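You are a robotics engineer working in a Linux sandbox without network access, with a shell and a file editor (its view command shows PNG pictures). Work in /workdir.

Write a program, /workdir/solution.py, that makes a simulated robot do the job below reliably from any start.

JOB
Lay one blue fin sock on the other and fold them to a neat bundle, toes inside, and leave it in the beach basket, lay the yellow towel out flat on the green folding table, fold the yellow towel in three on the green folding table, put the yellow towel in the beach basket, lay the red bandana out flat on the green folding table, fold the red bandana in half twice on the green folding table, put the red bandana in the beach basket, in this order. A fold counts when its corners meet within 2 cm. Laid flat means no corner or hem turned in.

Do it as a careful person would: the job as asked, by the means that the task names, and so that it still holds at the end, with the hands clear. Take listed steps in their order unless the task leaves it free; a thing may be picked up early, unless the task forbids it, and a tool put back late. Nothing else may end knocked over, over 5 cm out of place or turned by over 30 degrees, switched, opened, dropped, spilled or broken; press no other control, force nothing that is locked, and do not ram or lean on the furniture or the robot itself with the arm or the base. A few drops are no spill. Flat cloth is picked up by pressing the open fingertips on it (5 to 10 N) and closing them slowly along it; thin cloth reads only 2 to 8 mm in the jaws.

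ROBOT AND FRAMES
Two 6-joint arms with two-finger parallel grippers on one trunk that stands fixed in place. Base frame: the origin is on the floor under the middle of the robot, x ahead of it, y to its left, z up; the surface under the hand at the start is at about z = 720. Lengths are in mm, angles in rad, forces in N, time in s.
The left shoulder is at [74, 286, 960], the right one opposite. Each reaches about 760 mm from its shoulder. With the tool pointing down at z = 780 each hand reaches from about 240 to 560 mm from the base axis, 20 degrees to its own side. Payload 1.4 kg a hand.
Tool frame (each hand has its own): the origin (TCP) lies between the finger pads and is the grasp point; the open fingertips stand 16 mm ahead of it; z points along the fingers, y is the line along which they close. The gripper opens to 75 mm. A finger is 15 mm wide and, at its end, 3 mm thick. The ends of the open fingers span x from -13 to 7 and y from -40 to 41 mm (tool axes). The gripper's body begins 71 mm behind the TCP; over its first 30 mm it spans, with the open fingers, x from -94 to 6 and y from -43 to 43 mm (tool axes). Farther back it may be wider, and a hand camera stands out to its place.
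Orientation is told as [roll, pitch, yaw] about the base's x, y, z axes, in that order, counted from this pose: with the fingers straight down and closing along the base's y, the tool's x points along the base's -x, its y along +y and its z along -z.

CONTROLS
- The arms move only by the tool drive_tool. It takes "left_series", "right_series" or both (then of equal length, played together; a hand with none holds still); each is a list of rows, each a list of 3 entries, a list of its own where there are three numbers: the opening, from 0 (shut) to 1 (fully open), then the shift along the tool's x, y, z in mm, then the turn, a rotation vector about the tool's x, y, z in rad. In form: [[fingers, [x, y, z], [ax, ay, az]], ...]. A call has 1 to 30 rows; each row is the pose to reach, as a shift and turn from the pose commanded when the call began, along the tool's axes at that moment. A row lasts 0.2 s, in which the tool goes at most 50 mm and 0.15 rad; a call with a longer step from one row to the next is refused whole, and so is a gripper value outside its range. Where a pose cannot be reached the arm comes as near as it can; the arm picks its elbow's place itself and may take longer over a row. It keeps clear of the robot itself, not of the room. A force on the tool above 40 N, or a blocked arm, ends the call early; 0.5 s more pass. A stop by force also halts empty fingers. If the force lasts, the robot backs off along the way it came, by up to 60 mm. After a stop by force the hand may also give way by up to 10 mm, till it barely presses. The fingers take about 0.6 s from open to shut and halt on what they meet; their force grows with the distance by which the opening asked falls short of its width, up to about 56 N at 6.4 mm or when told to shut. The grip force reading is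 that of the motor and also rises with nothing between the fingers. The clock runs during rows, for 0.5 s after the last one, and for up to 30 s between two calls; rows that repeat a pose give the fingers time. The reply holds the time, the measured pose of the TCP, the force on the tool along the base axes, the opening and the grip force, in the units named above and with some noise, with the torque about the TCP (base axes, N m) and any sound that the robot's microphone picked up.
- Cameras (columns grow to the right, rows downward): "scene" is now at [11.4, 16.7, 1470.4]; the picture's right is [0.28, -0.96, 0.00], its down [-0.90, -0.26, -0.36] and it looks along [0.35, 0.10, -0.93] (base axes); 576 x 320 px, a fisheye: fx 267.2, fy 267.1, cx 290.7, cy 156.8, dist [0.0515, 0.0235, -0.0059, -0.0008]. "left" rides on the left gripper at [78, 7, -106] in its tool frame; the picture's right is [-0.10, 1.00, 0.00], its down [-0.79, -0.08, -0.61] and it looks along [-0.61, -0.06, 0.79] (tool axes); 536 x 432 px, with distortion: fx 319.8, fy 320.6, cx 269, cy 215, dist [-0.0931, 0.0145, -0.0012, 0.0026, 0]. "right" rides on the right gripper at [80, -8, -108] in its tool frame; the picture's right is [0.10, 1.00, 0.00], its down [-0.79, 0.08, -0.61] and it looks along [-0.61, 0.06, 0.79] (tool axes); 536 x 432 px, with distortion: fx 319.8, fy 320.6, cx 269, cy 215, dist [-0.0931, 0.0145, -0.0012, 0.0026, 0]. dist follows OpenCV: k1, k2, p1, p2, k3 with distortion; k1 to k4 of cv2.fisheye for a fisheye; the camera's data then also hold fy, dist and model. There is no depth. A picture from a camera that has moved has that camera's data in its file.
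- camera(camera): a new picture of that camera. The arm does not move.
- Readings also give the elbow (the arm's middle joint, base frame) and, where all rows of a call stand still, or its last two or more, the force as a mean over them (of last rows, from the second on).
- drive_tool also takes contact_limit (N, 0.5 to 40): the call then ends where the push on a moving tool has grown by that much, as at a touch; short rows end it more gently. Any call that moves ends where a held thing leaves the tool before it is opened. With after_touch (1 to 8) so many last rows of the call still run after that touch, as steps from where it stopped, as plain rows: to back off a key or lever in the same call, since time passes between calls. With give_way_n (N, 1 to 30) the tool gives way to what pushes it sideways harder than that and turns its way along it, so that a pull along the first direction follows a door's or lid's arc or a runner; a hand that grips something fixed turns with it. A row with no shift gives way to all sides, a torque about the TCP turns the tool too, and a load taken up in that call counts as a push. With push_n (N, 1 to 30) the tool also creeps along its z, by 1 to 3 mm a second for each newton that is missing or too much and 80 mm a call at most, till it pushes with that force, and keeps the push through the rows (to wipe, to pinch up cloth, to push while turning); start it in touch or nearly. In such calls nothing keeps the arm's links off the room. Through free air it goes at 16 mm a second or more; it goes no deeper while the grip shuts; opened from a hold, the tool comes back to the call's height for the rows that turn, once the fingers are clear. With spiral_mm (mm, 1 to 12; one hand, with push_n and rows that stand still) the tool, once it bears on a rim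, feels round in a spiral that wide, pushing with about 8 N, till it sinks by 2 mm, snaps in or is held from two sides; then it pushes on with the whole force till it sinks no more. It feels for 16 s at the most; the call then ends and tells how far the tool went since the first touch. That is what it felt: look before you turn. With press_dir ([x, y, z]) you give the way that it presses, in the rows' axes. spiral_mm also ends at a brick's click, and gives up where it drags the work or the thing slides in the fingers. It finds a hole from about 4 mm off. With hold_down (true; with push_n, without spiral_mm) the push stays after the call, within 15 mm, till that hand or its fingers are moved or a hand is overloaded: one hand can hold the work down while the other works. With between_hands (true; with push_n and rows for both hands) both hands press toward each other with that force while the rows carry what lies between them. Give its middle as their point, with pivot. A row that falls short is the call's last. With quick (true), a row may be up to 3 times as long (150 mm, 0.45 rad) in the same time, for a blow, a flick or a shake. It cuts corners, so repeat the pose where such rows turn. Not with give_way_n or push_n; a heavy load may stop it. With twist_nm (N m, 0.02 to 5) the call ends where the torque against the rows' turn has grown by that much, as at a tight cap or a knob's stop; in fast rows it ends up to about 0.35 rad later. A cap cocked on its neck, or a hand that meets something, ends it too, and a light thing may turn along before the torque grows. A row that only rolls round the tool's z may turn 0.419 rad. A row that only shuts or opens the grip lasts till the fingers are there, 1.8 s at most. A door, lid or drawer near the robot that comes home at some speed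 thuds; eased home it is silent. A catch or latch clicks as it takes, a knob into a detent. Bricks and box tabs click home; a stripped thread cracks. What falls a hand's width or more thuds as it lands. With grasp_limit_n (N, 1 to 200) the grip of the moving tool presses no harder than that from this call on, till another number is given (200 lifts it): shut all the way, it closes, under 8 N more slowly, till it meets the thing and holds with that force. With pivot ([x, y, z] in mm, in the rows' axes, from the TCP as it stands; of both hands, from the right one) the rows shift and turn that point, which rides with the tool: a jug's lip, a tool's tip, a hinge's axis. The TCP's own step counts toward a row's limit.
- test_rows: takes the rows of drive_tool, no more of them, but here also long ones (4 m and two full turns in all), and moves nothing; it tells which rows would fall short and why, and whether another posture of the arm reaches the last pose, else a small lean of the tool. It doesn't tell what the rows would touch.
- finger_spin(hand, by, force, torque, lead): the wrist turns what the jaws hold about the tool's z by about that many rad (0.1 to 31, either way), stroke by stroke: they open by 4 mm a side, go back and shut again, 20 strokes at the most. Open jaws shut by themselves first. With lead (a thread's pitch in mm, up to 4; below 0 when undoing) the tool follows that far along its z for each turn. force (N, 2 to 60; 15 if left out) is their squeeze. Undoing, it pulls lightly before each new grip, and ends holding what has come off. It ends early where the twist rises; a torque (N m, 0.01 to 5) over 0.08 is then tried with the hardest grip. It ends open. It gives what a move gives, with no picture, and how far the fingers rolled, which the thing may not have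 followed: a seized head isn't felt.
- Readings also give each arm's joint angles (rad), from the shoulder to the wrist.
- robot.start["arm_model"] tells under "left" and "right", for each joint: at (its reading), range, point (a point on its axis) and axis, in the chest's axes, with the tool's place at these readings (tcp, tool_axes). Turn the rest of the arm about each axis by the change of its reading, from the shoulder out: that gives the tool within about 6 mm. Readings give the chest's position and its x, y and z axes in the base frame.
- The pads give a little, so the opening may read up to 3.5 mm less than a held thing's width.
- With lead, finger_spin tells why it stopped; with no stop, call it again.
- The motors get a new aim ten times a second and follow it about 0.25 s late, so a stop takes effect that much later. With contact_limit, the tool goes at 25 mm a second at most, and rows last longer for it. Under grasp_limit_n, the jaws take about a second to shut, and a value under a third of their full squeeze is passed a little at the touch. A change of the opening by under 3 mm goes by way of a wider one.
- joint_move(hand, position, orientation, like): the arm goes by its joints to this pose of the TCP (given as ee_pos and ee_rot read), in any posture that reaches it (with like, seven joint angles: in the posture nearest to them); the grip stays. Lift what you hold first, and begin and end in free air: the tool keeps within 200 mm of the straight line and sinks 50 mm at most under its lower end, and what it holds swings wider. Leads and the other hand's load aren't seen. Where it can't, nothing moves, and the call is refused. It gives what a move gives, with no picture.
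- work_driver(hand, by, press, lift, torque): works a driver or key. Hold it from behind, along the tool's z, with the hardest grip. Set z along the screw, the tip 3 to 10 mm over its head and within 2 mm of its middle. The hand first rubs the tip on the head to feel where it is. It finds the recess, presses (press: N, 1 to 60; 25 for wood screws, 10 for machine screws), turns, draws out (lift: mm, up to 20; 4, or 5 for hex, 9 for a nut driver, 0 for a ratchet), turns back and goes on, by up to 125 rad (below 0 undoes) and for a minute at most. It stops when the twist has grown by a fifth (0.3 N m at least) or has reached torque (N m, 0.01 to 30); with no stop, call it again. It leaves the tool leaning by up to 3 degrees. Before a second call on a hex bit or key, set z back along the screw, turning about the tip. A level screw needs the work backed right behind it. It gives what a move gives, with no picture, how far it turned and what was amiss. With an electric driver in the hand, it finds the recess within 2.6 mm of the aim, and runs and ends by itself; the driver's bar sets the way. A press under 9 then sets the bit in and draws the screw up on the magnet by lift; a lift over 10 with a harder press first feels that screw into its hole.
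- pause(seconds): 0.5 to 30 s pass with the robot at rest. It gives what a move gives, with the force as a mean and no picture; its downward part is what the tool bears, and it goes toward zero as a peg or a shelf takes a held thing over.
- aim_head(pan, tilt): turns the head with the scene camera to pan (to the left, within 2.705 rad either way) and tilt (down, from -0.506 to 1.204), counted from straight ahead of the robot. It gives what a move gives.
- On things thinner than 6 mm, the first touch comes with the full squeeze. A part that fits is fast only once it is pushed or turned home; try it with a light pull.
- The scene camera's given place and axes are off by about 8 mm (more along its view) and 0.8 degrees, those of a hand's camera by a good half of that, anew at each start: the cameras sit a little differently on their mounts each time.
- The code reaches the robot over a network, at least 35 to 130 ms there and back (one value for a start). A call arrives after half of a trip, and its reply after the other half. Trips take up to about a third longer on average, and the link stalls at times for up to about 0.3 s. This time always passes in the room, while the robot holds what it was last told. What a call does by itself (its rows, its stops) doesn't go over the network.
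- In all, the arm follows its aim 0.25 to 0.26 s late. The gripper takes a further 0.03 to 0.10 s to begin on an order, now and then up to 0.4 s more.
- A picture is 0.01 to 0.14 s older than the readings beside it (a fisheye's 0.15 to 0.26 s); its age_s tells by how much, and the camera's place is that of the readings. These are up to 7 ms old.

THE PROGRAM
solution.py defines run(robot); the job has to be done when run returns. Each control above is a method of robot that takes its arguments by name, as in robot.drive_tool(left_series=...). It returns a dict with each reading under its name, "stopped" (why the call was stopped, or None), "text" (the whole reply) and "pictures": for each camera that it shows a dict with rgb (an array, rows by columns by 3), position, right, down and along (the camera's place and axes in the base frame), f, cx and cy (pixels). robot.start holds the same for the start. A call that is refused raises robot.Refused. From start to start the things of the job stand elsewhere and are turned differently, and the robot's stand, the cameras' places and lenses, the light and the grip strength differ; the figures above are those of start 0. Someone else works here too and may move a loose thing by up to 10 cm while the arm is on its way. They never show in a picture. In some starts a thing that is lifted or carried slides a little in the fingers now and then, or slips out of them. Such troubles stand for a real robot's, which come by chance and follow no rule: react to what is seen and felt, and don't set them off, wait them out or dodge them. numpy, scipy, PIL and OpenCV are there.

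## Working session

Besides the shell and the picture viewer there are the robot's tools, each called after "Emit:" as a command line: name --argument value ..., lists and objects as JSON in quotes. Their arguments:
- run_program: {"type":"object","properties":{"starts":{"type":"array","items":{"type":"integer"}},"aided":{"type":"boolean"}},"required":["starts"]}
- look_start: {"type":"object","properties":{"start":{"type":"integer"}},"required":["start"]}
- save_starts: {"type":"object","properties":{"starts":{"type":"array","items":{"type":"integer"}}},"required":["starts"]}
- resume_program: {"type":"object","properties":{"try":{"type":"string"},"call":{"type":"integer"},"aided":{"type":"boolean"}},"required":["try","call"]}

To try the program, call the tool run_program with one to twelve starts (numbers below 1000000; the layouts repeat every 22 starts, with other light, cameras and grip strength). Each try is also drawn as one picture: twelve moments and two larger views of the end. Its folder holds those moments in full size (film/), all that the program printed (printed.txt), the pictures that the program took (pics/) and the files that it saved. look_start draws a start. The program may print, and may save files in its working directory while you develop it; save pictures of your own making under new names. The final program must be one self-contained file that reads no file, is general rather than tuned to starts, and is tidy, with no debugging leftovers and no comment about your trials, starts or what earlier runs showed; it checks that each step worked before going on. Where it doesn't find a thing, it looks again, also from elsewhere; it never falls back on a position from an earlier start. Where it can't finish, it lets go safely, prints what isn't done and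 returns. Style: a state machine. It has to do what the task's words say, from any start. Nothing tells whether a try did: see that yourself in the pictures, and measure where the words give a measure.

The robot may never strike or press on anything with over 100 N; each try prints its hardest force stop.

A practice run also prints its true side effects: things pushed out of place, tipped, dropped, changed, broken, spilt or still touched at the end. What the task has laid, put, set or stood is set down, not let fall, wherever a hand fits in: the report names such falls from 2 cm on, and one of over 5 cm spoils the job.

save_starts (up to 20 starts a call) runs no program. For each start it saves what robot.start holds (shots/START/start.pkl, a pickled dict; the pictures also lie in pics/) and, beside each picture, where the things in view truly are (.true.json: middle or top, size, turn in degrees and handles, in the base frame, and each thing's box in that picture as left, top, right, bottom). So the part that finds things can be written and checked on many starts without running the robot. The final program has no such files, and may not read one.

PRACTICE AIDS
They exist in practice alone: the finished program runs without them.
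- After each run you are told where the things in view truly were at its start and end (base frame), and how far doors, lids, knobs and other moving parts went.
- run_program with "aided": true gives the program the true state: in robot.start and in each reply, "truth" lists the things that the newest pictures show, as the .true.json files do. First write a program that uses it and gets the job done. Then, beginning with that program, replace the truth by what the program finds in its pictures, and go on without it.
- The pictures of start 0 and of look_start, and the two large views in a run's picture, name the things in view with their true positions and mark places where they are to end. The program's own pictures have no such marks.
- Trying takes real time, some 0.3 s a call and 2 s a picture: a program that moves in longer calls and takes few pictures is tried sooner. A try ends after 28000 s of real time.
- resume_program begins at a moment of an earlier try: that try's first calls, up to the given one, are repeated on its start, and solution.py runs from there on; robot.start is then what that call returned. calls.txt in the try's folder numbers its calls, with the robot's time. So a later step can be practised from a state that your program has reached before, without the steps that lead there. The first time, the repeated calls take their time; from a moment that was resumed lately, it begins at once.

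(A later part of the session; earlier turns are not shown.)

Emit:
run_program --starts '[35,23,39,10,5,7,12,2,14,16,20,0]' --aided true

```text
start 35: the program ran to its end; ended at 14 s after 13 calls; force stops 0; side effects: none; picture: runs/076_start35/film.png
truly, at the start (base frame, mm): beach basket top [444.0, -781.0, 724.0], turned 87.0 degrees; blue fin sock middle [380.0, -274.0, 723.0], its own corners (two of the hem, then the upper outer ends) [[229.0, -166.0, 726.0], [343.0, -349.0, 722.0], [566.0, -333.0, 723.0], [556.0, -258.0, 726.0]], the middle of its top edge [359.0, -253.0, 722.0], 100% lying open; blue fin sock middle [375.0, -450.0, 723.0], its own corners (two of the hem, then the upper outer ends) [[254.0, -309.0, 726.0], [320.0, -515.0, 722.0], [541.0, -553.0, 723.0], [549.0, -478.0, 726.0]], the middle of its top edge [359.0, -425.0, 722.0], 100% lying open; yellow towel middle [341.0, 63.0, 740.0], its own corners [[306.0, 110.0, 723.0], [416.0, 178.0, 723.0], [447.0, 94.0, 735.0], [201.0, 49.0, 723.0]], 28% lying open; green folding table top [500.0, -340.0, 720.0], turned -90.0 degrees; red bandana middle [639.0, 35.0, 749.0], its own corners [[660.0, 46.0, 721.0], [574.0, -98.0, 721.0], [700.0, 62.0, 773.0], [691.0, 197.0, 721.0]], 17% lying open
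truly, at the end (base frame, mm): blue fin sock middle [380.0, -274.0, 723.0], its own corners (two of the hem, then the upper outer ends) [[229.0, -166.0, 726.0], [343.0, -349.0, 722.0], [566.0, -333.0, 723.0], [556.0, -258.0, 726.0]], the middle of its top edge [359.0, -253.0, 722.0], 100% lying open; blue fin sock middle [375.0, -450.0, 723.0], its own corners (two of the hem, then the upper outer ends) [[254.0, -309.0, 726.0], [320.0, -515.0, 722.0], [541.0, -553.0, 723.0], [549.0, -478.0, 726.0]], the middle of its top edge [359.0, -425.0, 722.0], 100% lying open; yellow towel middle [341.0, 63.0, 740.0], its own corners [[306.0, 110.0, 723.0], [416.0, 178.0, 723.0], [447.0, 94.0, 735.0], [201.0, 49.0, 723.0]], 28% lying open; green folding table top [500.0, -340.0, 720.0], turned -90.0 degrees; red bandana middle [639.0, 35.0, 749.0], its own corners [[660.0, 46.0, 721.0], [574.0, -98.0, 721.0], [700.0, 62.0, 773.0], [691.0, 197.0, 721.0]], 17% lying open; beach basket middle [444.0, -781.0, 740.0], turned 87.0 degrees

start 23: the program ran to its end; ended at 986 s after 634 calls; force stops 0; side effects: beach towel is still touched; picture: runs/076_start23/film.png
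truly, at the start (base frame, mm): beach basket top [400.0, -350.0, 724.0], turned -90.0 degrees; blue fin sock middle [380.0, 126.0, 723.0], its own corners (two of the hem, then the upper outer ends) [[229.0, 234.0, 726.0], [343.0, 50.0, 722.0], [566.0, 67.0, 723.0], [556.0, 142.0, 726.0]], the middle of its top edge [359.0, 147.0, 722.0], 100% lying open; blue fin sock middle [375.0, -51.0, 723.0], its own corners (two of the hem, then the upper outer ends) [[254.0, 91.0, 726.0], [320.0, -115.0, 722.0], [541.0, -153.0, 723.0], [549.0, -78.0, 726.0]], the middle of its top edge [359.0, -25.0, 722.0], 100% lying open; yellow towel middle [301.0, 445.0, 742.0], its own corners [[244.0, 471.0, 723.0], [305.0, 576.0, 723.0], [368.0, 528.0, 730.0], [267.0, 289.0, 726.0]], 26% lying open; green folding table top [500.0, 60.0, 720.0], turned -90.0 degrees; red bandana middle [640.0, 426.0, 751.0], its own corners [[671.0, 416.0, 721.0], [542.0, 327.0, 721.0], [695.0, 416.0, 721.0], [683.0, 566.0, 721.0]], 14% lying open; beach basket middle [400.0, -350.0, 740.0], turned -90.0 degrees
truly, at the end (base frame, mm): beach basket top [391.0, -363.0, 724.0], turned -87.0 degrees; blue fin sock middle [528.0, -414.0, 743.0], its own corners (two of the hem, then the upper outer ends) [[529.0, -405.0, 759.0], [585.0, -446.0, 725.0], [492.0, -457.0, 754.0], [474.0, -407.0, 740.0]], the middle of its top edge [501.0, -403.0, 725.0], 40% lying open; blue fin sock middle [529.0, -411.0, 742.0], its own corners (two of the hem, then the upper outer ends) [[533.0, -385.0, 755.0], [575.0, -459.0, 732.0], [512.0, -463.0, 758.0], [477.0, -419.0, 744.0]], the middle of its top edge [492.0, -413.0, 728.0], 34% lying open; yellow towel middle [453.0, 96.0, 729.0], its own corners [[658.0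, -71.0, 735.0], [640.0, 137.0, 723.0], [183.0, 94.0, 747.0], [347.0, 271.0, 732.0]], 53% lying open; green folding table top [500.0, 60.0, 720.0], turned -90.0 degrees; red bandana middle [576.0, 487.0, 749.0], its own corners [[600.0, 501.0, 721.0], [456.0, 460.0, 721.0], [658.0, 435.0, 721.0], [558.0, 553.0, 721.0]], 13% lying open
truly, parts that move: middle sliding door slides from 0 (shut) to 950 (open) mm: 950 at the start, 950 to 950 on the way, 950 at the end
Setback: a move fell short: out of reach
Setback: a move fell short: stopped in row 14 (right hand): the held thing left the tool; the commanded pose is now the measured one

start 39: the program ran to its end; ended at 939 s after 628 calls; force stops 0; side effects: beach towel is still touched; picture: runs/076_start39/film.png
truly, at the start (base frame, mm): beach basket top [400.0, -550.0, 724.0], turned -90.0 degrees; blue fin sock middle [380.0, -74.0, 723.0], its own corners (two of the hem, then the upper outer ends) [[229.0, 34.0, 726.0], [343.0, -149.0, 722.0], [566.0, -133.0, 723.0], [556.0, -58.0, 726.0]], the middle of its top edge [359.0, -53.0, 722.0], 100% lying open; blue fin sock middle [375.0, -250.0, 723.0], its own corners (two of the hem, then the upper outer ends) [[254.0, -109.0, 726.0], [320.0, -315.0, 722.0], [541.0, -353.0, 723.0], [549.0, -278.0, 726.0]], the middle of its top edge [359.0, -225.0, 722.0], 100% lying open; yellow towel middle [350.0, 301.0, 742.0], its own corners [[301.0, 317.0, 723.0], [370.0, 439.0, 723.0], [433.0, 381.0, 735.0], [235.0, 220.0, 747.0]], 26% lying open; green folding table top [500.0, -140.0, 720.0], turned -90.0 degrees; red bandana middle [667.0, 280.0, 749.0], its own corners [[689.0, 298.0, 721.0], [628.0, 140.0, 723.0], [742.0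, 315.0, 745.0], [664.0, 439.0, 728.0]], 15% lying open
truly, at the end (base frame, mm): blue fin sock middle [537.0, -607.0, 742.0], its own corners (two of the hem, then the upper outer ends) [[557.0, -601.0, 744.0], [521.0, -667.0, 748.0], [477.0, -631.0, 746.0], [483.0, -566.0, 726.0]], the middle of its top edge [547.0, -585.0, 725.0], 35% lying open; blue fin sock middle [537.0, -610.0, 741.0], its own corners (two of the hem, then the upper outer ends) [[567.0, -591.0, 743.0], [523.0, -668.0, 762.0], [475.0, -646.0, 737.0], [502.0, -599.0, 725.0]], the middle of its top edge [546.0, -586.0, 730.0], 31% lying open; yellow towel middle [543.0, -62.0, 727.0], its own corners [[707.0, 144.0, 723.0], [411.0, 150.0, 732.0], [352.0, -184.0, 724.0], [577.0, -119.0, 723.0]], 75% lying open; green folding table top [500.0, -140.0, 720.0], turned -90.0 degrees; red bandana middle [633.0, 367.0, 744.0], its own corners [[559.0, 371.0, 721.0], [540.0, 310.0, 721.0], [705.0, 410.0, 721.0], [574.0, 453.0, 725.0]], 20% lying open; beach basket middle [400.0, -550.0, 740.0], turned -90.0 degrees
truly, parts that move: middle sliding door slides from 0 (shut) to 950 (open) mm: 950 at the start, 950 to 950 on the way, 950 at the end
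Setback: the right arm cannot reach [240.  19. 746.]

start 10: the program ran to its end; ended at 982 s after 635 calls; force stops 0; side effects: beach towel is still touched; picture: runs/076_start10/film.png
truly, at the start (base frame, mm): beach basket top [430.0, -433.0, 724.0], turned 95.0 degrees; blue fin sock middle [380.0, 26.0, 723.0], its own corners (two of the hem, then the upper outer ends) [[229.0, 134.0, 726.0], [343.0, -49.0, 722.0], [566.0, -33.0, 723.0], [556.0, 42.0, 726.0]], the middle of its top edge [359.0, 47.0, 722.0], 100% lying open; blue fin sock middle [375.0, -150.0, 723.0], its own corners (two of the hem, then the upper outer ends) [[254.0, -9.0, 726.0], [320.0, -215.0, 722.0], [541.0, -253.0, 723.0], [549.0, -178.0, 726.0]], the middle of its top edge [359.0, -125.0, 722.0], 100% lying open; yellow towel middle [305.0, 377.0, 743.0], its own corners [[246.0, 403.0, 723.0], [316.0, 511.0, 723.0], [367.0, 453.0, 729.0], [214.0, 265.0, 754.0]], 26% lying open; green folding table top [500.0, -40.0, 720.0], turned -90.0 degrees; red bandana middle [618.0, 401.0, 751.0], its own corners [[635.0, 414.0, 721.0], [557.0, 276.0, 723.0], [682.0, 418.0, 742.0], [634.0, 536.0, 721.0]], 14% lying open
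truly, at the end (base frame, mm): yellow towel middle [348.0, -113.0, 735.0], its own corners [[451.0, 22.0, 725.0], [428.0, -73.0, 757.0], [439.0, -117.0, 746.0], [339.0, -33.0, 731.0]], 29% lying open; red bandana middle [618.0, 401.0, 751.0], its own corners [[635.0, 414.0, 721.0], [557.0, 276.0, 723.0], [682.0, 418.0, 742.0], [634.0, 536.0, 721.0]], 14% lying open; beach basket middle [430.0, -433.0, 740.0], turned 95.0 degrees

start 5: the program ran to its end; ended at 826 s after 494 calls; force stops 0; side effects: beach towel is still touched; picture: runs/076_start5/film.png
truly, at the start (base frame, mm): blue fin sock middle [330.0, -224.0, 723.0], its own corners (two of the hem, then the upper outer ends) [[179.0, -116.0, 726.0], [293.0, -300.0, 722.0], [516.0, -283.0, 723.0], [506.0, -208.0, 726.0]], the middle of its top edge [309.0, -203.0, 722.0], 100% lying open; blue fin sock middle [325.0, -401.0, 723.0], its own corners (two of the hem, then the upper outer ends) [[204.0, -259.0, 726.0], [270.0, -465.0, 722.0], [491.0, -503.0, 723.0], [499.0, -428.0, 726.0]], the middle of its top edge [309.0, -375.0, 722.0], 100% lying open; yellow towel middle [269.0, 125.0, 742.0], its own corners [[220.0, 159.0, 723.0], [296.0, 252.0, 723.0], [352.0, 192.0, 732.0], [162.0, 73.0, 723.0]], 25% lying open; green folding table top [450.0, -290.0, 720.0], turned -90.0 degrees; red bandana middle [561.0, 94.0, 748.0], its own corners [[572.0, 105.0, 721.0], [553.0, -50.0, 726.0], [614.0, 114.0, 723.0], [530.0, 235.0, 721.0]], 14% lying open
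truly, at the end (base frame, mm): beach basket top [350.0, -700.0, 724.0], turned -90.0 degrees; blue fin sock middle [507.0, -781.0, 770.0], its own corners (two of the hem, then the upper outer ends) [[563.0, -786.0, 766.0], [462.0, -777.0, 739.0], [538.0, -825.0, 751.0], [556.0, -771.0, 769.0]], the middle of its top edge [485.0, -773.0, 776.0], 41% lying open; yellow towel middle [364.0, -66.0, 732.0], its own corners [[462.0, 114.0, 723.0], [489.0, 67.0, 723.0], [344.0, -164.0, 747.0], [338.0, -208.0, 722.0]], 39% lying open; green folding table top [450.0, -290.0, 720.0], turned -90.0 degrees; red bandana middle [301.0, -434.0, 750.0], its own corners [[244.0, -359.0, 721.0], [315.0, -460.0, 722.0], [311.0, -539.0, 725.0], [336.0, -349.0, 723.0]], 15% lying open

start 7: the program ran to its end; ended at 1004 s after 599 calls; force stops 0; side effects: beach towel is still touched; picture: runs/076_start7/film.png
truly, at the start (base frame, mm): beach basket top [476.0, -513.0, 724.0], turned -88.0 degrees; blue fin sock middle [430.0, -24.0, 723.0], its own corners (two of the hem, then the upper outer ends) [[279.0, 84.0, 726.0], [393.0, -100.0, 722.0], [616.0, -83.0, 723.0], [606.0, -8.0, 726.0]], the middle of its top edge [409.0, -3.0, 722.0], 100% lying open; blue fin sock middle [425.0, -201.0, 723.0], its own corners (two of the hem, then the upper outer ends) [[304.0, -59.0, 726.0], [370.0, -265.0, 722.0], [591.0, -303.0, 723.0], [599.0, -228.0, 726.0]], the middle of its top edge [409.0, -175.0, 722.0], 100% lying open; yellow towel middle [428.0, 295.0, 743.0], its own corners [[371.0, 310.0, 723.0], [415.0, 423.0, 725.0], [483.0, 387.0, 731.0], [349.0, 160.0, 756.0]], 24% lying open; green folding table top [550.0, -90.0, 720.0], turned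 -90.0 degrees; red bandana middle [726.0, 331.0, 750.0], its own corners [[748.0, 333.0, 721.0], [645.0, 210.0, 721.0], [787.0, 319.0, 723.0], [783.0, 450.0, 721.0]], 15% lying open
truly, at the end (base frame, mm): beach basket top [476.0, -513.0, 724.0], turned -88.0 degrees; blue fin sock middle [588.0, -571.0, 750.0], its own corners (two of the hem, then the upper outer ends) [[672.0, -624.0, 750.0], [520.0, -549.0, 734.0], [644.0, -600.0, 760.0], [595.0, -621.0, 771.0]], the middle of its top edge [578.0, -538.0, 760.0], 40% lying open; blue fin sock middle [606.0, -604.0, 741.0], its own corners (two of the hem, then the upper outer ends) [[640.0, -600.0, 725.0], [554.0, -594.0, 725.0], [649.0, -594.0, 726.0], [631.0, -626.0, 726.0]], the middle of its top edge [595.0, -608.0, 746.0], 37% lying open; yellow towel middle [456.0, -9.0, 1106.0], its own corners [[438.0, -217.0, 1249.0], [463.0, -256.0, 978.0], [429.0, 235.0, 966.0], [439.0, 221.0, 1247.0]], 13% lying open; green folding table top [550.0, -90.0, 720.0], turned -90.0 degrees; red bandana middle [657.0, 371.0, 747.0], its own corners [[664.0, 325.0, 782.0], [632.0, 361.0, 793.0], [708.0, 301.0, 753.0], [689.0, 291.0, 721.0]], 12% lying open

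start 12: the program ran to its end; ended at 909 s after 546 calls; force stops 0; side effects: beach towel is still touched; picture: runs/076_start12/film.png
truly, at the start (base frame, mm): beach basket top [463.0, -470.0, 724.0], turned -88.0 degrees; blue fin sock middle [380.0, 26.0, 723.0], its own corners (two of the hem, then the upper outer ends) [[229.0, 134.0, 726.0], [343.0, -50.0, 722.0], [566.0, -33.0, 723.0], [556.0, 42.0, 726.0]], the middle of its top edge [359.0, 47.0, 722.0], 100% lying open; blue fin sock middle [375.0, -151.0, 723.0], its own corners (two of the hem, then the upper outer ends) [[254.0, -9.0, 726.0], [320.0, -215.0, 722.0], [541.0, -253.0, 723.0], [549.0, -178.0, 726.0]], the middle of its top edge [359.0, -125.0, 722.0], 100% lying open; yellow towel middle [382.0, 387.0, 742.0], its own corners [[326.0, 412.0, 723.0], [393.0, 515.0, 723.0], [462.0, 470.0, 731.0], [358.0, 228.0, 730.0]], 26% lying open; green folding table top [500.0, -40.0, 720.0], turned -90.0 degrees; red bandana middle [680.0, 348.0, 748.0], its own corners [[699.0, 359.0, 721.0], [570.0, 260.0, 721.0], [772.0, 355.0, 731.0], [747.0, 483.0, 721.0]], 16% lying open
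truly, at the end (base frame, mm): beach basket top [459.0, -470.0, 724.0], turned -88.0 degrees; blue fin sock middle [585.0, -539.0, 758.0], its own corners (two of the hem, then the upper outer ends) [[646.0, -572.0, 736.0], [511.0, -554.0, 743.0], [621.0, -582.0, 748.0], [578.0, -604.0, 728.0]], the middle of its top edge [573.0, -511.0, 773.0], 40% lying open; yellow towel middle [430.0, 37.0, 726.0], its own corners [[321.0, -213.0, 725.0], [596.0, -158.0, 726.0], [571.0, 246.0, 741.0], [322.0, 152.0, 741.0]], 77% lying open; green folding table top [500.0, -40.0, 720.0], turned -90.0 degrees; red bandana middle [624.0, 420.0, 746.0], its own corners [[621.0, 414.0, 722.0], [592.0, 323.0, 721.0], [725.0, 434.0, 735.0], [661.0, 500.0, 721.0]], 15% lying open; beach basket middle [459.0, -470.0, 740.0], turned -88.0 degrees
truly, parts that move: middle sliding door slides from 0 (shut) to 950 (open) mm: 950 at the start, 950 to 950 on the way, 950 at the end; inner sliding door slides from 0 (shut) to 1900 (open) mm: 1900 at the start, 1900 to 1900 on the way, 1900 at the end
Setback: a move fell short: stopped in row 5 (right hand): the held thing left the tool; the commanded pose is now the measured one

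start 2: the program ran to its end; ended at 936 s after 539 calls; force stops 0; side effects: none; picture: runs/076_start2/film.png
truly, at the start (base frame, mm): beach basket top [493.0, -573.0, 724.0], turned 88.0 degrees; blue fin sock middle [380.0, -74.0, 723.0], its own corners (two of the hem, then the upper outer ends) [[229.0, 34.0, 726.0], [343.0, -149.0, 722.0], [566.0, -133.0, 723.0], [556.0, -58.0, 726.0]], the middle of its top edge [359.0, -53.0, 722.0], 100% lying open; blue fin sock middle [375.0, -250.0, 723.0], its own corners (two of the hem, then the upper outer ends) [[254.0, -109.0, 726.0], [320.0, -315.0, 722.0], [541.0, -353.0, 723.0], [549.0, -278.0, 726.0]], the middle of its top edge [359.0, -225.0, 722.0], 100% lying open; yellow towel middle [361.0, 273.0, 741.0], its own corners [[310.0, 315.0, 723.0], [405.0, 405.0, 723.0], [453.0, 337.0, 735.0], [295.0, 128.0, 726.0]], 27% lying open; green folding table top [500.0, -140.0, 720.0], turned -90.0 degrees; red bandana middle [662.0, 245.0, 749.0], its own corners [[684.0, 237.0, 721.0], [556.0, 154.0, 721.0], [733.0, 237.0, 721.0], [753.0, 361.0, 740.0]], 14% lying open
truly, at the end (base frame, mm): beach basket top [493.0, -573.0, 724.0], turned 88.0 degrees; blue fin sock middle [635.0, -652.0, 737.0], its own corners (two of the hem, then the upper outer ends) [[666.0, -654.0, 725.0], [582.0, -605.0, 734.0], [658.0, -686.0, 726.0], [670.0, -644.0, 726.0]], the middle of its top edge [640.0, -642.0, 741.0], 33% lying open; blue fin sock middle [622.0, -649.0, 765.0], its own corners (two of the hem, then the upper outer ends) [[668.0, -675.0, 757.0], [581.0, -655.0, 730.0], [647.0, -687.0, 753.0], [661.0, -631.0, 767.0]], the middle of its top edge [618.0, -621.0, 783.0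], 30% lying open; yellow towel middle [314.0, 375.0, 744.0], its own corners [[335.0, 475.0, 716.0], [367.0, 434.0, 724.0], [344.0, 447.0, 730.0], [405.0, 259.0, 728.0]], 22% lying open; green folding table top [500.0, -140.0, 720.0], turned -90.0 degrees; red bandana middle [456.0, -8.0, 722.0], its own corners [[245.0, 175.0, 733.0], [276.0, -183.0, 724.0], [655.0, -207.0, 722.0], [643.0, 199.0, 721.0]], 94% lying open; beach basket middle [493.0, -573.0, 740.0], turned 88.0 degrees
truly, parts that move: middle sliding door slides from 0 (shut) to 950 (open) mm: 950 at the start, 950 to 950 on the way, 950 at the end; inner sliding door slides from 0 (shut) to 1900 (open) mm: 1900 at the start, 1900 to 1900 on the way, 1900 at the end
Setback: the left arm cannot reach [242.  16. 713.]
Setback: the pinch missed the bandana

start 14: the program ran to its end; ended at 888 s after 517 calls; force stops 0; side effects: none; picture: runs/076_start14/film.png
truly, at the start (base frame, mm): beach basket top [390.0, -473.0, 724.0], turned 90.0 degrees; blue fin sock middle [380.0, 26.0, 723.0], its own corners (two of the hem, then the upper outer ends) [[229.0, 134.0, 726.0], [343.0, -49.0, 722.0], [566.0, -33.0, 723.0], [556.0, 42.0, 726.0]], the middle of its top edge [359.0, 47.0, 722.0], 100% lying open; blue fin sock middle [375.0, -150.0, 723.0], its own corners (two of the hem, then the upper outer ends) [[254.0, -9.0, 726.0], [320.0, -215.0, 722.0], [541.0, -253.0, 723.0], [549.0, -178.0, 726.0]], the middle of its top edge [359.0, -125.0, 722.0], 100% lying open; yellow towel middle [283.0, 346.0, 742.0], its own corners [[235.0, 385.0, 723.0], [328.0, 464.0, 724.0], [380.0, 411.0, 734.0], [218.0, 207.0, 727.0]], 26% lying open; green folding table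 top [500.0, -40.0, 720.0], turned -90.0 degrees; red bandana middle [571.0, 309.0, 749.0], its own corners [[593.0, 307.0, 721.0], [491.0, 185.0, 722.0], [617.0, 322.0, 721.0], [634.0, 451.0, 721.0]], 15% lying open
truly, at the end (base frame, mm): blue fin sock middle [524.0, -564.0, 739.0], its own corners (two of the hem, then the upper outer ends) [[565.0, -566.0, 726.0], [452.0, -548.0, 727.0], [540.0, -611.0, 733.0], [568.0, -598.0, 757.0]], the middle of its top edge [509.0, -593.0, 756.0], 40% lying open; blue fin sock middle [542.0, -534.0, 760.0], its own corners (two of the hem, then the upper outer ends) [[552.0, -580.0, 735.0], [479.0, -540.0, 735.0], [572.0, -591.0, 746.0], [536.0, -569.0, 771.0]], the middle of its top edge [533.0, -503.0, 769.0], 34% lying open; yellow towel middle [297.0, 446.0, 749.0], its own corners [[270.0, 481.0, 733.0], [368.0, 545.0, 723.0], [341.0, 482.0, 723.0], [234.0, 365.0, 723.0]], 17% lying open; green folding table top [500.0, -40.0, 720.0], turned -90.0 degrees; red bandana middle [419.0, 3.0, 722.0], its own corners [[630.0, 203.0, 730.0], [227.0, 194.0, 730.0], [208.0, -176.0, 733.0], [608.0, -191.0, 721.0]], 95% lying open; beach basket middle [390.0, -473.0, 740.0], turned 90.0 degrees

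start 16: the program ran to its end; ended at 845 s after 510 calls; force stops 0; side effects: bandana is still touched; picture: runs/076_start16/film.png
truly, at the start (base frame, mm): beach basket top [523.0, 425.0, 724.0], turned 95.0 degrees; blue fin sock middle [570.0, -76.0, 723.0], its own corners (two of the hem, then the upper outer ends) [[721.0, -184.0, 726.0], [607.0, -1.0, 722.0], [384.0, -17.0, 723.0], [394.0, -92.0, 726.0]], the middle of its top edge [591.0, -97.0, 722.0], 100% lying open; blue fin sock middle [575.0, 100.0, 723.0], its own corners (two of the hem, then the upper outer ends) [[696.0, -41.0, 726.0], [630.0, 165.0, 722.0], [409.0, 203.0, 723.0], [401.0, 128.0, 726.0]], the middle of its top edge [591.0, 75.0, 722.0], 100% lying open; yellow towel middle [624.0, -412.0, 742.0], its own corners [[681.0, -444.0, 723.0], [612.0, -543.0, 723.0], [543.0, -489.0, 732.0], [724.0, -288.0, 759.0]], 26% lying open; green folding table top [450.0, -10.0, 720.0], turned 90.0 degrees; red bandana middle [321.0, -359.0, 754.0], its own corners [[296.0, -369.0, 721.0], [382.0, -233.0, 721.0], [262.0, -358.0, 721.0], [283.0, -501.0, 721.0]], 15% lying open
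truly, at the end (base frame, mm): beach basket top [523.0, 425.0, 724.0], turned 95.0 degrees; blue fin sock middle [630.0, 506.0, 740.0], its own corners (two of the hem, then the upper outer ends) [[694.0, 504.0, 725.0], [621.0, 512.0, 743.0], [581.0, 501.0, 727.0], [595.0, 474.0, 730.0]], the middle of its top edge [676.0, 494.0, 753.0], 29% lying open; blue fin sock middle [628.0, 528.0, 753.0], its own corners (two of the hem, then the upper outer ends) [[702.0, 471.0, 725.0], [658.0, 543.0, 746.0], [604.0, 519.0, 750.0], [598.0, 491.0, 772.0]], the middle of its top edge [623.0, 535.0, 770.0], 43% lying open; yellow towel middle [624.0, -412.0, 742.0], its own corners [[681.0, -444.0, 723.0], [612.0, -543.0, 723.0], [543.0, -489.0, 732.0], [724.0, -288.0, 759.0]], 26% lying open; green folding table top [450.0, -10.0, 720.0], turned 90.0 degrees; red bandana middle [515.0, 399.0, 729.0], its own corners [[598.0, 290.0, 744.0], [605.0, 292.0, 736.0], [605.0, 291.0, 735.0], [607.0, 321.0, 732.0]], 25% lying open; beach basket middle [523.0, 425.0, 740.0], turned 95.0 degrees
truly, parts that move: middle sliding door slides from 0 (shut) to 950 (open) mm: 950 at the start, 950 to 950 on the way, 950 at the end; inner sliding door slides from 0 (shut) to 1900 (open) mm: 1900 at the start, 1900 to 1900 on the way, 1900 at the end; jaw of the second pink peg turns from 0 (shut) to 17 (open) degrees: -0 at the start, -0 to -0 on the way, -0 at the end; jaw of the third orange peg turns from 0 (shut) to 17 (open) degrees: -0 at the start, -0 to -0 on the way, -0 at the end; jaw of the third green peg turns from 0 (shut) to 17 (open) degrees: -0 at the start, -0 to -0 on the way, -0 at the end
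Setback: a move fell short: stopped in row 6 (right hand): the held thing left the tool; the commanded pose is now the measured one

start 20: the program ran to its end; ended at 861 s after 536 calls; force stops 0; side effects: bandana is still touched; picture: runs/076_start20/film.png
truly, at the start (base frame, mm): beach basket top [400.0, -550.0, 724.0], turned -90.0 degrees; blue fin sock middle [380.0, -74.0, 723.0], its own corners (two of the hem, then the upper outer ends) [[229.0, 34.0, 726.0], [343.0, -149.0, 722.0], [566.0, -133.0, 723.0], [556.0, -58.0, 726.0]], the middle of its top edge [359.0, -53.0, 722.0], 100% lying open; blue fin sock middle [375.0, -250.0, 723.0], its own corners (two of the hem, then the upper outer ends) [[254.0, -109.0, 726.0], [320.0, -315.0, 722.0], [541.0, -353.0, 723.0], [549.0, -278.0, 726.0]], the middle of its top edge [359.0, -225.0, 722.0], 100% lying open; yellow towel middle [291.0, 246.0, 741.0], its own corners [[247.0, 288.0, 723.0], [345.0, 362.0, 723.0], [383.0, 293.0, 732.0], [153.0, 191.0, 731.0]], 28% lying open; green folding table top [500.0, -140.0, 720.0], turned -90.0 degrees; red bandana middle [570.0, 242.0, 742.0], its own corners [[569.0, 250.0, 721.0], [473.0, 127.0, 724.0], [643.0, 222.0, 728.0], [616.0, 394.0, 725.0]], 23% lying open
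truly, at the end (base frame, mm): beach basket top [400.0, -550.0, 724.0], turned -90.0 degrees; blue fin sock middle [505.0, -646.0, 750.0], its own corners (two of the hem, then the upper outer ends) [[586.0, -625.0, 754.0], [457.0, -612.0, 725.0], [558.0, -658.0, 746.0], [535.0, -676.0, 727.0]], the middle of its top edge [483.0, -665.0, 750.0], 45% lying open; blue fin sock middle [522.0, -624.0, 737.0], its own corners (two of the hem, then the upper outer ends) [[535.0, -625.0, 730.0], [479.0, -630.0, 726.0], [570.0, -652.0, 726.0], [558.0, -607.0, 728.0]], the middle of its top edge [516.0, -604.0, 740.0], 32% lying open; yellow towel middle [316.0, 379.0, 742.0], its own corners [[335.0, 414.0, 723.0], [367.0, 394.0, 723.0], [325.0, 407.0, 734.0], [259.0, 300.0, 723.0]], 21% lying open; green folding table top [500.0, -140.0, 720.0], turned -90.0 degrees; red bandana middle [382.0, -524.0, 730.0], its own corners [[468.0, -439.0, 745.0], [467.0, -414.0, 725.0], [469.0, -421.0, 740.0], [459.0, -412.0, 736.0]], 24% lying open; beach basket middle [400.0, -550.0, 740.0], turned -90.0 degrees
Setback: a move fell short: out of reach

start 0: the program ran to its end; ended at 883 s after 552 calls; force stops 0; side effects: none; picture: runs/076_start0/film.png
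truly, at the start (base frame, mm): beach basket top [550.0, 400.0, 724.0], turned 90.0 degrees; blue fin sock middle [570.0, -76.0, 723.0], its own corners (two of the hem, then the upper outer ends) [[721.0, -184.0, 726.0], [607.0, -1.0, 722.0], [384.0, -17.0, 723.0], [394.0, -92.0, 726.0]], the middle of its top edge [591.0, -97.0, 722.0], 100% lying open; blue fin sock middle [575.0, 100.0, 723.0], its own corners (two of the hem, then the upper outer ends) [[696.0, -41.0, 726.0], [630.0, 165.0, 722.0], [409.0, 203.0, 723.0], [401.0, 128.0, 726.0]], the middle of its top edge [591.0, 75.0, 722.0], 100% lying open; yellow towel middle [609.0, -442.0, 743.0], its own corners [[661.0, -484.0, 723.0], [571.0, -565.0, 723.0], [510.0, -502.0, 732.0], [709.0, -313.0, 764.0]], 27% lying open; green folding table top [450.0, -10.0, 720.0], turned 90.0 degrees; red bandana middle [309.0, -422.0, 751.0], its own corners [[268.0, -409.0, 721.0], [403.0, -319.0, 722.0], [260.0, -430.0, 799.0], [216.0, -546.0, 721.0]], 15% lying open
truly, at the end (base frame, mm): blue fin sock middle [666.0, 464.0, 738.0], its own corners (two of the hem, then the upper outer ends) [[710.0, 445.0, 728.0], [665.0, 471.0, 725.0], [634.0, 446.0, 727.0], [650.0, 420.0, 741.0]], the middle of its top edge [703.0, 445.0, 751.0], 37% lying open; blue fin sock middle [659.0, 497.0, 760.0], its own corners (two of the hem, then the upper outer ends) [[693.0, 451.0, 775.0], [681.0, 519.0, 749.0], [646.0, 488.0, 725.0], [649.0, 456.0, 746.0]], the middle of its top edge [674.0, 484.0, 806.0], 28% lying open; yellow towel middle [609.0, -442.0, 743.0], its own corners [[661.0, -484.0, 723.0], [571.0, -565.0, 723.0], [510.0, -502.0, 732.0], [709.0, -313.0, 764.0]], 27% lying open; green folding table top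 [450.0, -10.0, 720.0], turned 90.0 degrees; red bandana middle [582.0, -20.0, 723.0], its own corners [[701.0, -210.0, 728.0], [671.0, -214.0, 741.0], [664.0, 183.0, 735.0], [674.0, 185.0, 731.0]], 51% lying open; beach basket middle [550.0, 400.0, 740.0], turned 90.0 degrees
truly, parts that move: middle sliding door slides from 0 (shut) to 950 (open) mm: 950 at the start, 950 to 950 on the way, 950 at the end; inner sliding door slides from 0 (shut) to 1900 (open) mm: 1900 at the start, 1900 to 1900 on the way, 1900 at the end; jaw of the second pink peg turns from 0 (shut) to 17 (open) degrees: -0 at the start, -0 to -0 on the way, -0 at the end; jaw of the third green peg turns from 0 (shut) to 17 (open) degrees: -0 at the start, -0 to -0 on the way, -0 at the end; jaw of the third orange peg turns from 0 (shut) to 17 (open) degrees: -0 at the start, -0 to -0 on the way, -0 at the end
```

```bash
cd /workdir; cat runs/076_start35/log.txt | cut -c1-250 | tail -30; cat runs/076_start35/printed.txt | tail; ls runs/076_start35/* | head -30; dev/tw 076 23 39 10 5 7 12
```

```text
[9 11s] anchor left True [ 0.13  0.85 -0.21]
[10 11s] anchor right True [-0.77  0.78 -0.18]
[13 14s] rim []
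[13 14s] Traceback (most recent call last): | File "solution.py", line 2738, in run | try: experiment(robot) | | File "solution.py", line 2775, in experiment | b=setup(robot); S=job_states(b); st=[] | File "solution.py", line 2729, in setup | b.surve
[13 14s] real 41.11
runs/076_start35/calls.txt
runs/076_start35/film.png
runs/076_start35/full.txt
runs/076_start35/log.txt
runs/076_start35/printed.txt
runs/076_start35/solution.py
runs/076_start35/variant.txt

runs/076_start35/film:
00_0s.png
01_0s.png
02_5s.png
03_5s.png
04_8s.png
05_8s.png
06_13s.png
07_13s.png
08_14s.png
09_14s.png
10_14s.png
11_14s.png

runs/076_start35/meta:
0004.pkl
0007.pkl
0013.pkl

runs/076_start35/pics:
000_left.json
000_left.png
== 23

[104] lay one sock on the other DONE
[121] fold the toes in DONE
[138] fold the cuffs over DONE
[154] put the socks in the basket DONE
[158] IN 10924 [106 127] T [[133 -53 39] [187 -97 5] [91 -99 34] [87 -43 31] [138 -33 35] [175 -110 12] [112 -109 38] [81 -62 26]] top 60
[158] check the socks in the basket DONE
[162] shift left [668 441] [542 565] [606 501]
[176] make room for the towel DONE > single 0.27 left [270 298 -0.26 -0.2 ] > pair 0.44 > taut 227 480
[228] [-5 -1 -21 -5] [2 1 -0 -2] 13  0.97 top 10 in [8 2 12 5] > stroke left [693 188] [1 -0.02] 0 [295 194]
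[233] SETBACK a move fell short: out of reach
[239] [-9 -2 -7 -14] [2 1 -2 -1] 0.37  0.98 top 9 in [3 5 2 5]
[239] lay the towel out flat DONE
[242] [-9 -2 -7 -13] [2 1 -3 -1] 0.66  0.98 top 9 in [2 5 2 5]
[264] QUAD 0 [336 92] 3.01 [183 305 171 312] [17 2 5 4] 0.38 T [[0 2 3] [-3 297 3] [-161 314 6] [-180 21 3]] top 25
[264] fold the towel in three DONE > layers 7.10
[286] IN 1 0.84 [299 143 279 138] T [[130 104 7] [-119 9 7] [-181 -30 7] [106 -46 33]] top 49
[286] shift right [401 -348] [520 71] [380 71]
[301] put the towel in the basket UNDONE > single 1.07 left [339 23 -0.59 0 ] > pair 0.53 > taut 463 272
[356] [-11 -1 -21 3] [14 -0 2 43] 56  0.89 top 32 > slide 1.60 5348
[364] [-8 -35 -5 -11] [-0 39 8 4] 47  0.86 top 31 > pair 7.22
[373] SETBACK a move fell short: stopped in row 14 right hand: the held thing left the tool; the commanded pose is now the measured one > single 0.36 left [292 151 -1.07 0 ] > pair 0.13 > taut 448 268 > pair 0.12 > taut 509 236 > pair 1.43 > taut 543 236 > pair 0.80 > taut 472 328 > pair 0.21 > taut 470 232 > pair 0.11 > taut 446 220 > pair 1.40 > taut 577 252 > slide 1.60 5524 > pair 0.09
== 39

[97] SETBACK the right arm cannot reach [240 19 746]
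[100] lay one sock on the other DONE
[117] fold the toes in DONE
[134] fold the cuffs over DONE
[150] put the socks in the basket DONE
[154] IN 11196 [120 124] T [[147 -47 25] [112 -113 28] [66 -73 30] [73 -12 10] [157 -36 24] [113 -113 42] [66 -91 17] [92 -45 5]] top 53
[154] check the socks in the basket DONE
[158] shift left [681 295] [555 361] [635 361]
[171] make room for the towel DONE > single 0.45 left [432 269 0.84 0 ] > pair 0.48 > taut 167 420 > slide -1.54 5200 > pair 6.05 > taut 276 528
[253] [-4 0 -7 -2] [-1 1 0 -0] 1.87  1 top 10 in [6 3 7 5]
[253] lay the towel out flat DONE
[266] [-3 1 -7 -2] [-1 1 1 0] 1.75  1 top 10 in [6 4 7 5] > slide -0.06 5200
[275] [-4 1 -8 -1] [0 1 1 0] 7.18  0.97 top 7 in [7 6 9 2]
[297] QUAD 0 [312 1] -3.06 [173 300 173 303] [-0 3 -1 5] 0 T [[0 7 4] [-4 297 3] [-176 293 3] [-161 -3 23]] top 29
[297] fold the towel in three DONE > layers 7.80
[320] IN 1 0.93 [297 162 290 159] T [[123 79 7] [-165 52 7] [-167 -27 7] [117 -33 59]] top 59
[320] shift right [410 -553] [520 0] [380 0]
[335] put the towel in the basket UNDONE > single 0.27 left [340 -8.04 -1.51 0 ] > pair 0.19 > taut 469 180 > pair 0.34 > taut 505 244 > pair 4.01 > taut 470 304
[442] [-0 -2 -0 -7] [-3 -3 1 -0] 3.43  0.99 top 14 in [10 11 2 5]
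[442] lay the towel out flat DONE > slide -0.86 5980 > slide -0.41 5980 > slide -0.46 5200
[488] [-8 -1 -19 -1] [0 -1 0 1] 5.60  0.96 top 16 in [11 7 12 3]
[510] QUAD 0 [312 -8] -3.04 [175 302 180 306] [-1 2 4 4] 1.25 T [[1 298 3] [-2 1 4] [-162 -3 26] [-176 289 18]] top 26
[510] fold the towel in three DONE > layers 6.30
[533] IN 1 0.88 [319 128 314 149] T [[-135 100 7] [120 70 7] [116 -36 41] [-160 -39 21]] top 81
[533] shift right [410 -553] [520 0] [380 0]
[548] put the towel in the basket UNDONE > single 0.40 right [392 -43 2 0 ] > pair 0.28 > taut 210 360 > pair 1.54 > taut 290 424 > slide 1.59 5200
== 10

[19] make room for the towel DONE > single 0.29 left [378 346 0.79 0 ] > pair 0.04 > taut 266 296 > pair 0.08 > taut 329 308 > slide -1.60 5200 > pair 3.39 > taut 255 512
[123] [-7 -2 -14 -13] [3 2 2 -3] 3.36  0.98 top 17 in [6 3 5 4]
[123] lay the towel out flat DONE
[124] [-7 -2 -14 -13] [3 2 2 -3] 3.36  0.98 top 17 in [6 2 5 5]
[155] QUAD 0 [302 -7] -3.08 [171 301 159 300] [2 -2 -1 0] 0 T [[1 -3 5] [-6 292 3] [-154 303 14] [-161 8 24]] top 26
[155] fold the towel in three DONE > layers 11
[180] IN 1 0.87 [303 161 297 152] T [[137 97 9] [-155 108 7] [-179 -38 11] [108 -40 44]] top 44
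[180] shift right [426 -434] [520 3.31] [380 3.31]
[195] put the towel in the basket UNDONE > single 0.30 right [435 -67 -0.21 0 ] > pair 0.06 > taut 535 236 > slide 1.60 5200 > pair 0.79 > taut 191 500
[296] [-23 -9 -47 -9] [4 -2 -0 5] 7.28  0.92 top 23 in [11 4 7 9] > stroke left [642 149] [0.98 0.19] 0 [277 78]
[305] [-25 -14 -37 -13] [3 -1 -5 3] 6.78  0.92 top 23 in [6 5 7 10] > pair 4.45 > taut 263 528
[329] [-5 -3 -4 -5] [0 -2 -1 -1] 2.21  1 top 10 in [3 1 6 2]
[329] lay the towel out flat DONE
[330] [-5 -3 -4 -5] [1 -0 -1 -1] 2.07  1 top 10 in [3 1 6 2]
[352] QUAD 0 [334 5] -3.11 [179 299 175 298] [3 -0 0 -0] 0 T [[-1 289 4] [0 0 3] [-180 6 11] [-175 301 10]] top 24
[352] fold the towel in three DONE > layers 12
[374] IN 1 1.02 [306 186 275 192] T [[-40 24 7] [137 -12 7] [106 16 34] [-166 -52 17]] top 57
[374] put the towel in the basket DONE
[376] IN 1 1.02 [306 185 275 193] T [[-40 24 7] [137 -12 7] [106 16 34] [-166 -52 17]] top 57
[376] shift right [426 -434] [520 3.31] [380 3.31]
[392] make room for the towel DONE > single 0.26 left [440 61 -0.85 0 ] > pair 0.12 > taut 511 216 > pair 2.79 > taut 477 388
[471] [-11 -8 -6 -2] [-6 -3 0 1] 7.13  0.99 top 14 in [6 10 6 5]
[471] lay the towel out flat DONE > slide -0.85 5980 > slide -0.40 5980 > slide -0.37 5200
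[516] [-14 -6 -9 -5] [0 4 39 -1] 44  0.92 top 28 in [6 11 62 1]
[516] fold the towel in three UNDONE
[517] [-15 -6 -10 -5] [-0 4 38 -1] 44  0.92 top 28 in [6 11 62 2] > pair 4.59 > taut 274 488
[541] [-7 -3 -21 -18] [7 1 0 -10] 3.28  0.97 top 22 in [13 1 7 15] > stroke left [669 117] [1 0.06] 0 [272 92]
[550] [-10 -8 -5 -11] [7 1 -0 2] 1.38  0.98 top 15 in [7 3 7 8]
[550] lay the towel out flat DONE
[551] [-9 -8 -4 -11] [7 2 -0 3] 1.01  0.98 top 15 in [7 4 6 8]
[573] QUAD 0 [321 -11] 3.12 [181 305 178 309] [12 2 4 2] 0 T [[-4 -3 5] [-5 294 4] [-178 309 5] [-175 13 10]] top 26
[573] fold the towel in three DONE > layers 12
[595] IN 0.76 1.14 [243 352 246 364] T [[108 289 3] [-44 117 12] [-154 -28 7] [90 -37 46]] top 64
[595] shift right [426 -434] [520 3.31] [380 3.31]
[610] put the towel in the basket UNDONE > single 0.35 right [479 -72 0.25 0.1 ] > pair 0.10
== 5

[29] shift right [548 84] [302 -352] [302 -448]
[43] shift right [318 -464] [302 -352] [302 -448]
[56] make room for the towel DONE > single 0.45 left [336 75 0.64 0 ] > pair 0.11 > taut 268 512 > slide -1.60 5200 > slide -1.53 5631 > pair 3.43 > taut 272 492
[163] [-6 -1 -11 -5] [2 0 2 -2] 4.08  0.99 top 12 in [6 5 5 2]
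[163] lay the towel out flat DONE
[164] [-6 -2 -11 -5] [3 0 2 -2] 4.58  0.99 top 12 in [6 4 5 2]
[186] QUAD 0 [314 -6] -3.06 [178 303 176 305] [-2 -0 4 10] 0 T [[-167 -6 27] [-178 290 3] [-1 286 3] [-3 -2 3]] top 27
[186] fold the towel in three DONE > layers 7.20
[209] IN 0.99 1 [356 157 338 141] T [[132 -63 64] [-152 -51 7] [-136 63 7] [129 47 7]] top 82
[209] put the towel in the basket DONE
[211] IN 0.99 1.01 [356 157 339 141] T [[132 -63 64] [-152 -51 7] [-136 63 7] [129 47 7]] top 82
[211] shift right [350 -706] [520 0] [380 0]
[227] shift right [312 -450] [302 -352] [302 -448]
[249] shift right [300 -460] [302 -352] [302 -448]
[263] make room for the towel DONE > single 0.23 left [579 37 -0.93 0.5 ] > single 0.23 left [344 -5.99 -1.2 0 ] > pair 0.14 > taut 452 276 > pair 1.97 > taut 413 316
[363] [-5 -3 -9 -7] [1 2 -2 -5] 5.03  0.99 top 14 in [7 5 7 6]
[363] lay the towel out flat DONE > slide 0.86 5980 > slide 0.40 5980 > slide 0.37 5200
[398] [-18 -5 -13 -2] [-0 -0 -3 1] 5.74  0.97 top 13 in [4 4 2 9]
[420] QUAD 0 [314 13] 3.01 [178 299 179 298] [3 1 3 1] 0 T [[-4 -4 5] [-2 289 3] [-178 296 9] [-175 3 14]] top 22
[420] fold the towel in three DONE > layers 9.80
[443] IN 1 1.05 [325 185 316 154] T [[121 85 7] [-152 13 7] [-160 -42 7] [116 -61 71]] top 71
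[443] put the towel in the basket DONE
[445] IN 1 1.05 [325 186 313 154] T [[121 85 7] [-152 13 7] [-160 -42 7] [116 -61 71]] top 71
[445] shift right [350 -706] [520 0] [380 0]
[461] shift right [296 -446] [302 -352] [302 -448]
[474] make room for the towel DONE > single 0.45 right [406 -66 -0.71 0 ]
== 7

[19] shift left [675 266] [635 324] [635 404]
[32] make room for the towel DONE > single 0.38 left [323 343 1.29 0 ] > pair 0.08 > taut 347 260 > pair 1.46 > taut 256 344 > slide -1.56 5200 > pair 5.92 > taut 285 460
[134] [-39 3 -38 1] [2 -1 -1 0] 0  0.93 top 11 in [7 35 35 1] > stroke right [670 -125] [1 -0.03] 0 [290 -113]
[142] [-39 2 -49 -12] [1 -1 1 0] 1.83  0.90 top 13 > stroke left [678 100] [1 0.04] 0 [308 87]
[150] [-48 -3 -43 -11] [1 -2 -3 3] 3.23  0.89 top 16 > slide -1.60 5200
[158] [-44 5 -60 -2] [4 1 -7 1] 4.17  0.90 top 18 > stroke left [604 194] [0 1] 0 [603 -166]
[165] [-46 1 -41 -7] [3 -0 -4 -3] 4.48  0.92 top 13 in [6 39 38 6] > stroke right [385 -177] [-0.01 -1 ] 0 [387 196]
[172] [-41 0 -46 -8] [3 -1 -3 -3] 3.39  0.91 top 14 in [6 37 37 2] > stroke right [604 -166] [0.02 -1 ] 0 [595 208]
[179] [-42 -0 -38 -7] [3 -1 -4 1] 1.92  0.91 top 14 in [6 37 36 2] > stroke left [385 196] [-0 1] 0 [386 -182]
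[186] [-37 1 -38 -5] [3 -1 -4 1] 1.53  0.93 top 14 in [5 37 36 3] > pair 4.15 > taut 435 296
[209] [-0 -0 -3 0] [2 1 1 15] 3.50  0.99 top 16 in [8 4 4 44] > stroke right [258 -270] [-0.76 -0.65] 0 [425 -127]
[216] [-8 2 -27 -19] [3 3 2 11] 7.78  0.94 top 18 in [10 6 5 41] > stroke left [326 161] [0.04 1 ] 0 [310 -230]
[223] [-7 -1 -10 -17] [1 3 1 12] 4.28  0.97 top 17 in [7 6 1 41] > stroke left [306 -230] [-0.99 0.1 ] 0 [504 -250]
[232] [-8 3 -11 -6] [-0 2 1 17] 7.58  0.97 top 16 in [5 6 1 45] > pair 2.77 > taut 460 308
[255] [-3 2 -1 -2] [-7 -2 2 2] 5.02  0.99 top 12 in [7 6 6 5]
[255] lay the towel out flat DONE > slide -0.84 5980 > slide -0.40 5980 > slide -0.43 5200
[301] [-9 -1 -20 -1] [0 2 2 2] 6.85  0.96 top 18 in [7 11 13 1]
[323] QUAD 0 [316 -13] -2.97 [167 302 178 307] [1 6 1 5] 0.71 T [[5 294 3] [-2 9 3] [-162 -2 15] [-167 292 16]] top 26
[323] fold the towel in three DONE > layers 6.70
[346] IN 1 1.13 [334 177 346 166] T [[-137 120 8] [109 51 7] [110 -60 70] [-167 -46 15]] top 73
[346] put the towel in the basket DONE
[348] IN 1 1.13 [334 176 346 166] T [[-137 120 8] [109 51 7] [110 -60 70] [-167 -46 15]] top 73
[348] shift right [473 -520] [520 0] [380 0]
[364] make room for the towel DONE > single 0.49 left [307 46 -1.72 0 ] > pair 0.17 > taut 412 152 > pair 1.54 > taut 270 352 > slide 1.50 5329 > pair 6.24 > taut 276 480
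[467] [2 -0 1 0] [-1 1 1 0] 0.18  1 top 11 in [5 3 6 2]
[467] lay the towel out flat DONE
[468] [1 1 1 1] [-0 1 2 1] 0.83  1 top 11 in [6 3 5 2]
[490] QUAD 0 [320 -11] 3.11 [162 299 172 304] [2 2 0 7] 0 T [[-151 -12 12] [-171 285 3] [1 291 3] [1 1 3]] top 25
[490] fold the towel in three DONE > layers 6.90
[513] IN 1 0.92 [340 148 329 138] T [[115 -72 68] [-169 -37 13] [-123 55 7] [120 44 7]] top 70
[513] shift right [473 -520] [520 0] [380 0]
[528] put the towel in the basket UNDONE > single 0.50 right [347 -65 -0.45 0 ] > pair 0.67 > taut 252 216 > pair 0.73 > taut 458 188 > pair 3.73
== 12

[19] shift left [680 365] [590 353] [622 433]
[32] make room for the towel DONE > single 0.50 left [360 241 -0.05 0 ] > pair 0.25 > taut 459 200 > pair 0.27 > taut 329 228
[90] SETBACK a move fell short: stopped in row 5 right hand: the held thing left the tool; the commanded pose is now the measured one > single 0.52 left [251 260 0.55 -0.3 ] > pair 0.10 > taut 418 236 > pair 1.14 > taut 205 516
[169] [-24 3 -15 -7] [-8 -1 1 2] 6.60  0.95 top 19 in [22 7 6 21] > stroke right [653 -146] [1 -0.03] 0 [258 -136]
[187] [-1 3 -12 -5] [-2 0 -0 1] 1.89  0.97 top 13 in [8 9 6 7]
[187] lay the towel out flat DONE
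[200] [-1 2 -11 -6] [-2 -0 0 1] 1.78  0.97 top 13 in [8 9 7 6] > slide -0.02 5200
[209] [-16 5 -1 -3] [-2 -0 -0 1] 4.33  0.98 top 18 in [8 9 2 6]
[231] QUAD 0 [313 -12] 3.13 [178 303 181 303] [-0 1 1 1] 0 T [[-4 4 3] [-4 300 4] [-180 300 11] [-177 2 4]] top 23
[231] fold the towel in three DONE > layers 6.60
[253] IN 1 0.91 [299 164 289 170] T [[134 85 7] [-157 126 7] [-176 -44 10] [114 -33 53]] top 53
[253] shift right [455 -474 ] [520 0] [380 0]
[268] put the towel in the basket UNDONE > single 0.42 left [539 85 1.41 0 ] > pair 0.98 > taut 467 320
[328] [-6 1 1 0] [-2 1 0 0] 7.98  0.99 top 13 in [6 7 2 6]
[328] lay the towel out flat DONE > slide 1.54 5500
[338] [-15 -5 2 -19] [-1 2 0 1] 10  0.94 top 21 in [8 18 2 4]
[360] QUAD 0 [305 -5] 3.06 [178 302 181 303] [6 2 1 5] 0 T [[-6 302 9] [-1 9 3] [-171 1 3] [-180 296 10]] top 24
[360] fold the towel in three DONE > layers 14
[383] IN 1 0.85 [281 134 287 162] T [[-5 8 7] [125 102 7] [118 -16 17] [-131 -13 7]] top 58
[383] shift right [455 -474 ] [520 0] [380 0]
[398] put the towel in the basket UNDONE > single 0.76 left [611 75 -0.59 0.5 ] > pair 0.08 > taut 608 368 > single 0.41 right [450 -257 0.17 0 ] > pair 0.15 > taut 354 232 > pair 1.24 > taut 235 528
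[530] [-67 4 -84 -8] [35 3 1 -24] 38  0.80 top 35 > slide -1.56 5200
[539] [-18 -1 -20 -22] [43 3 39 -6] 54  0.77 top 30 > pair 3.42
```

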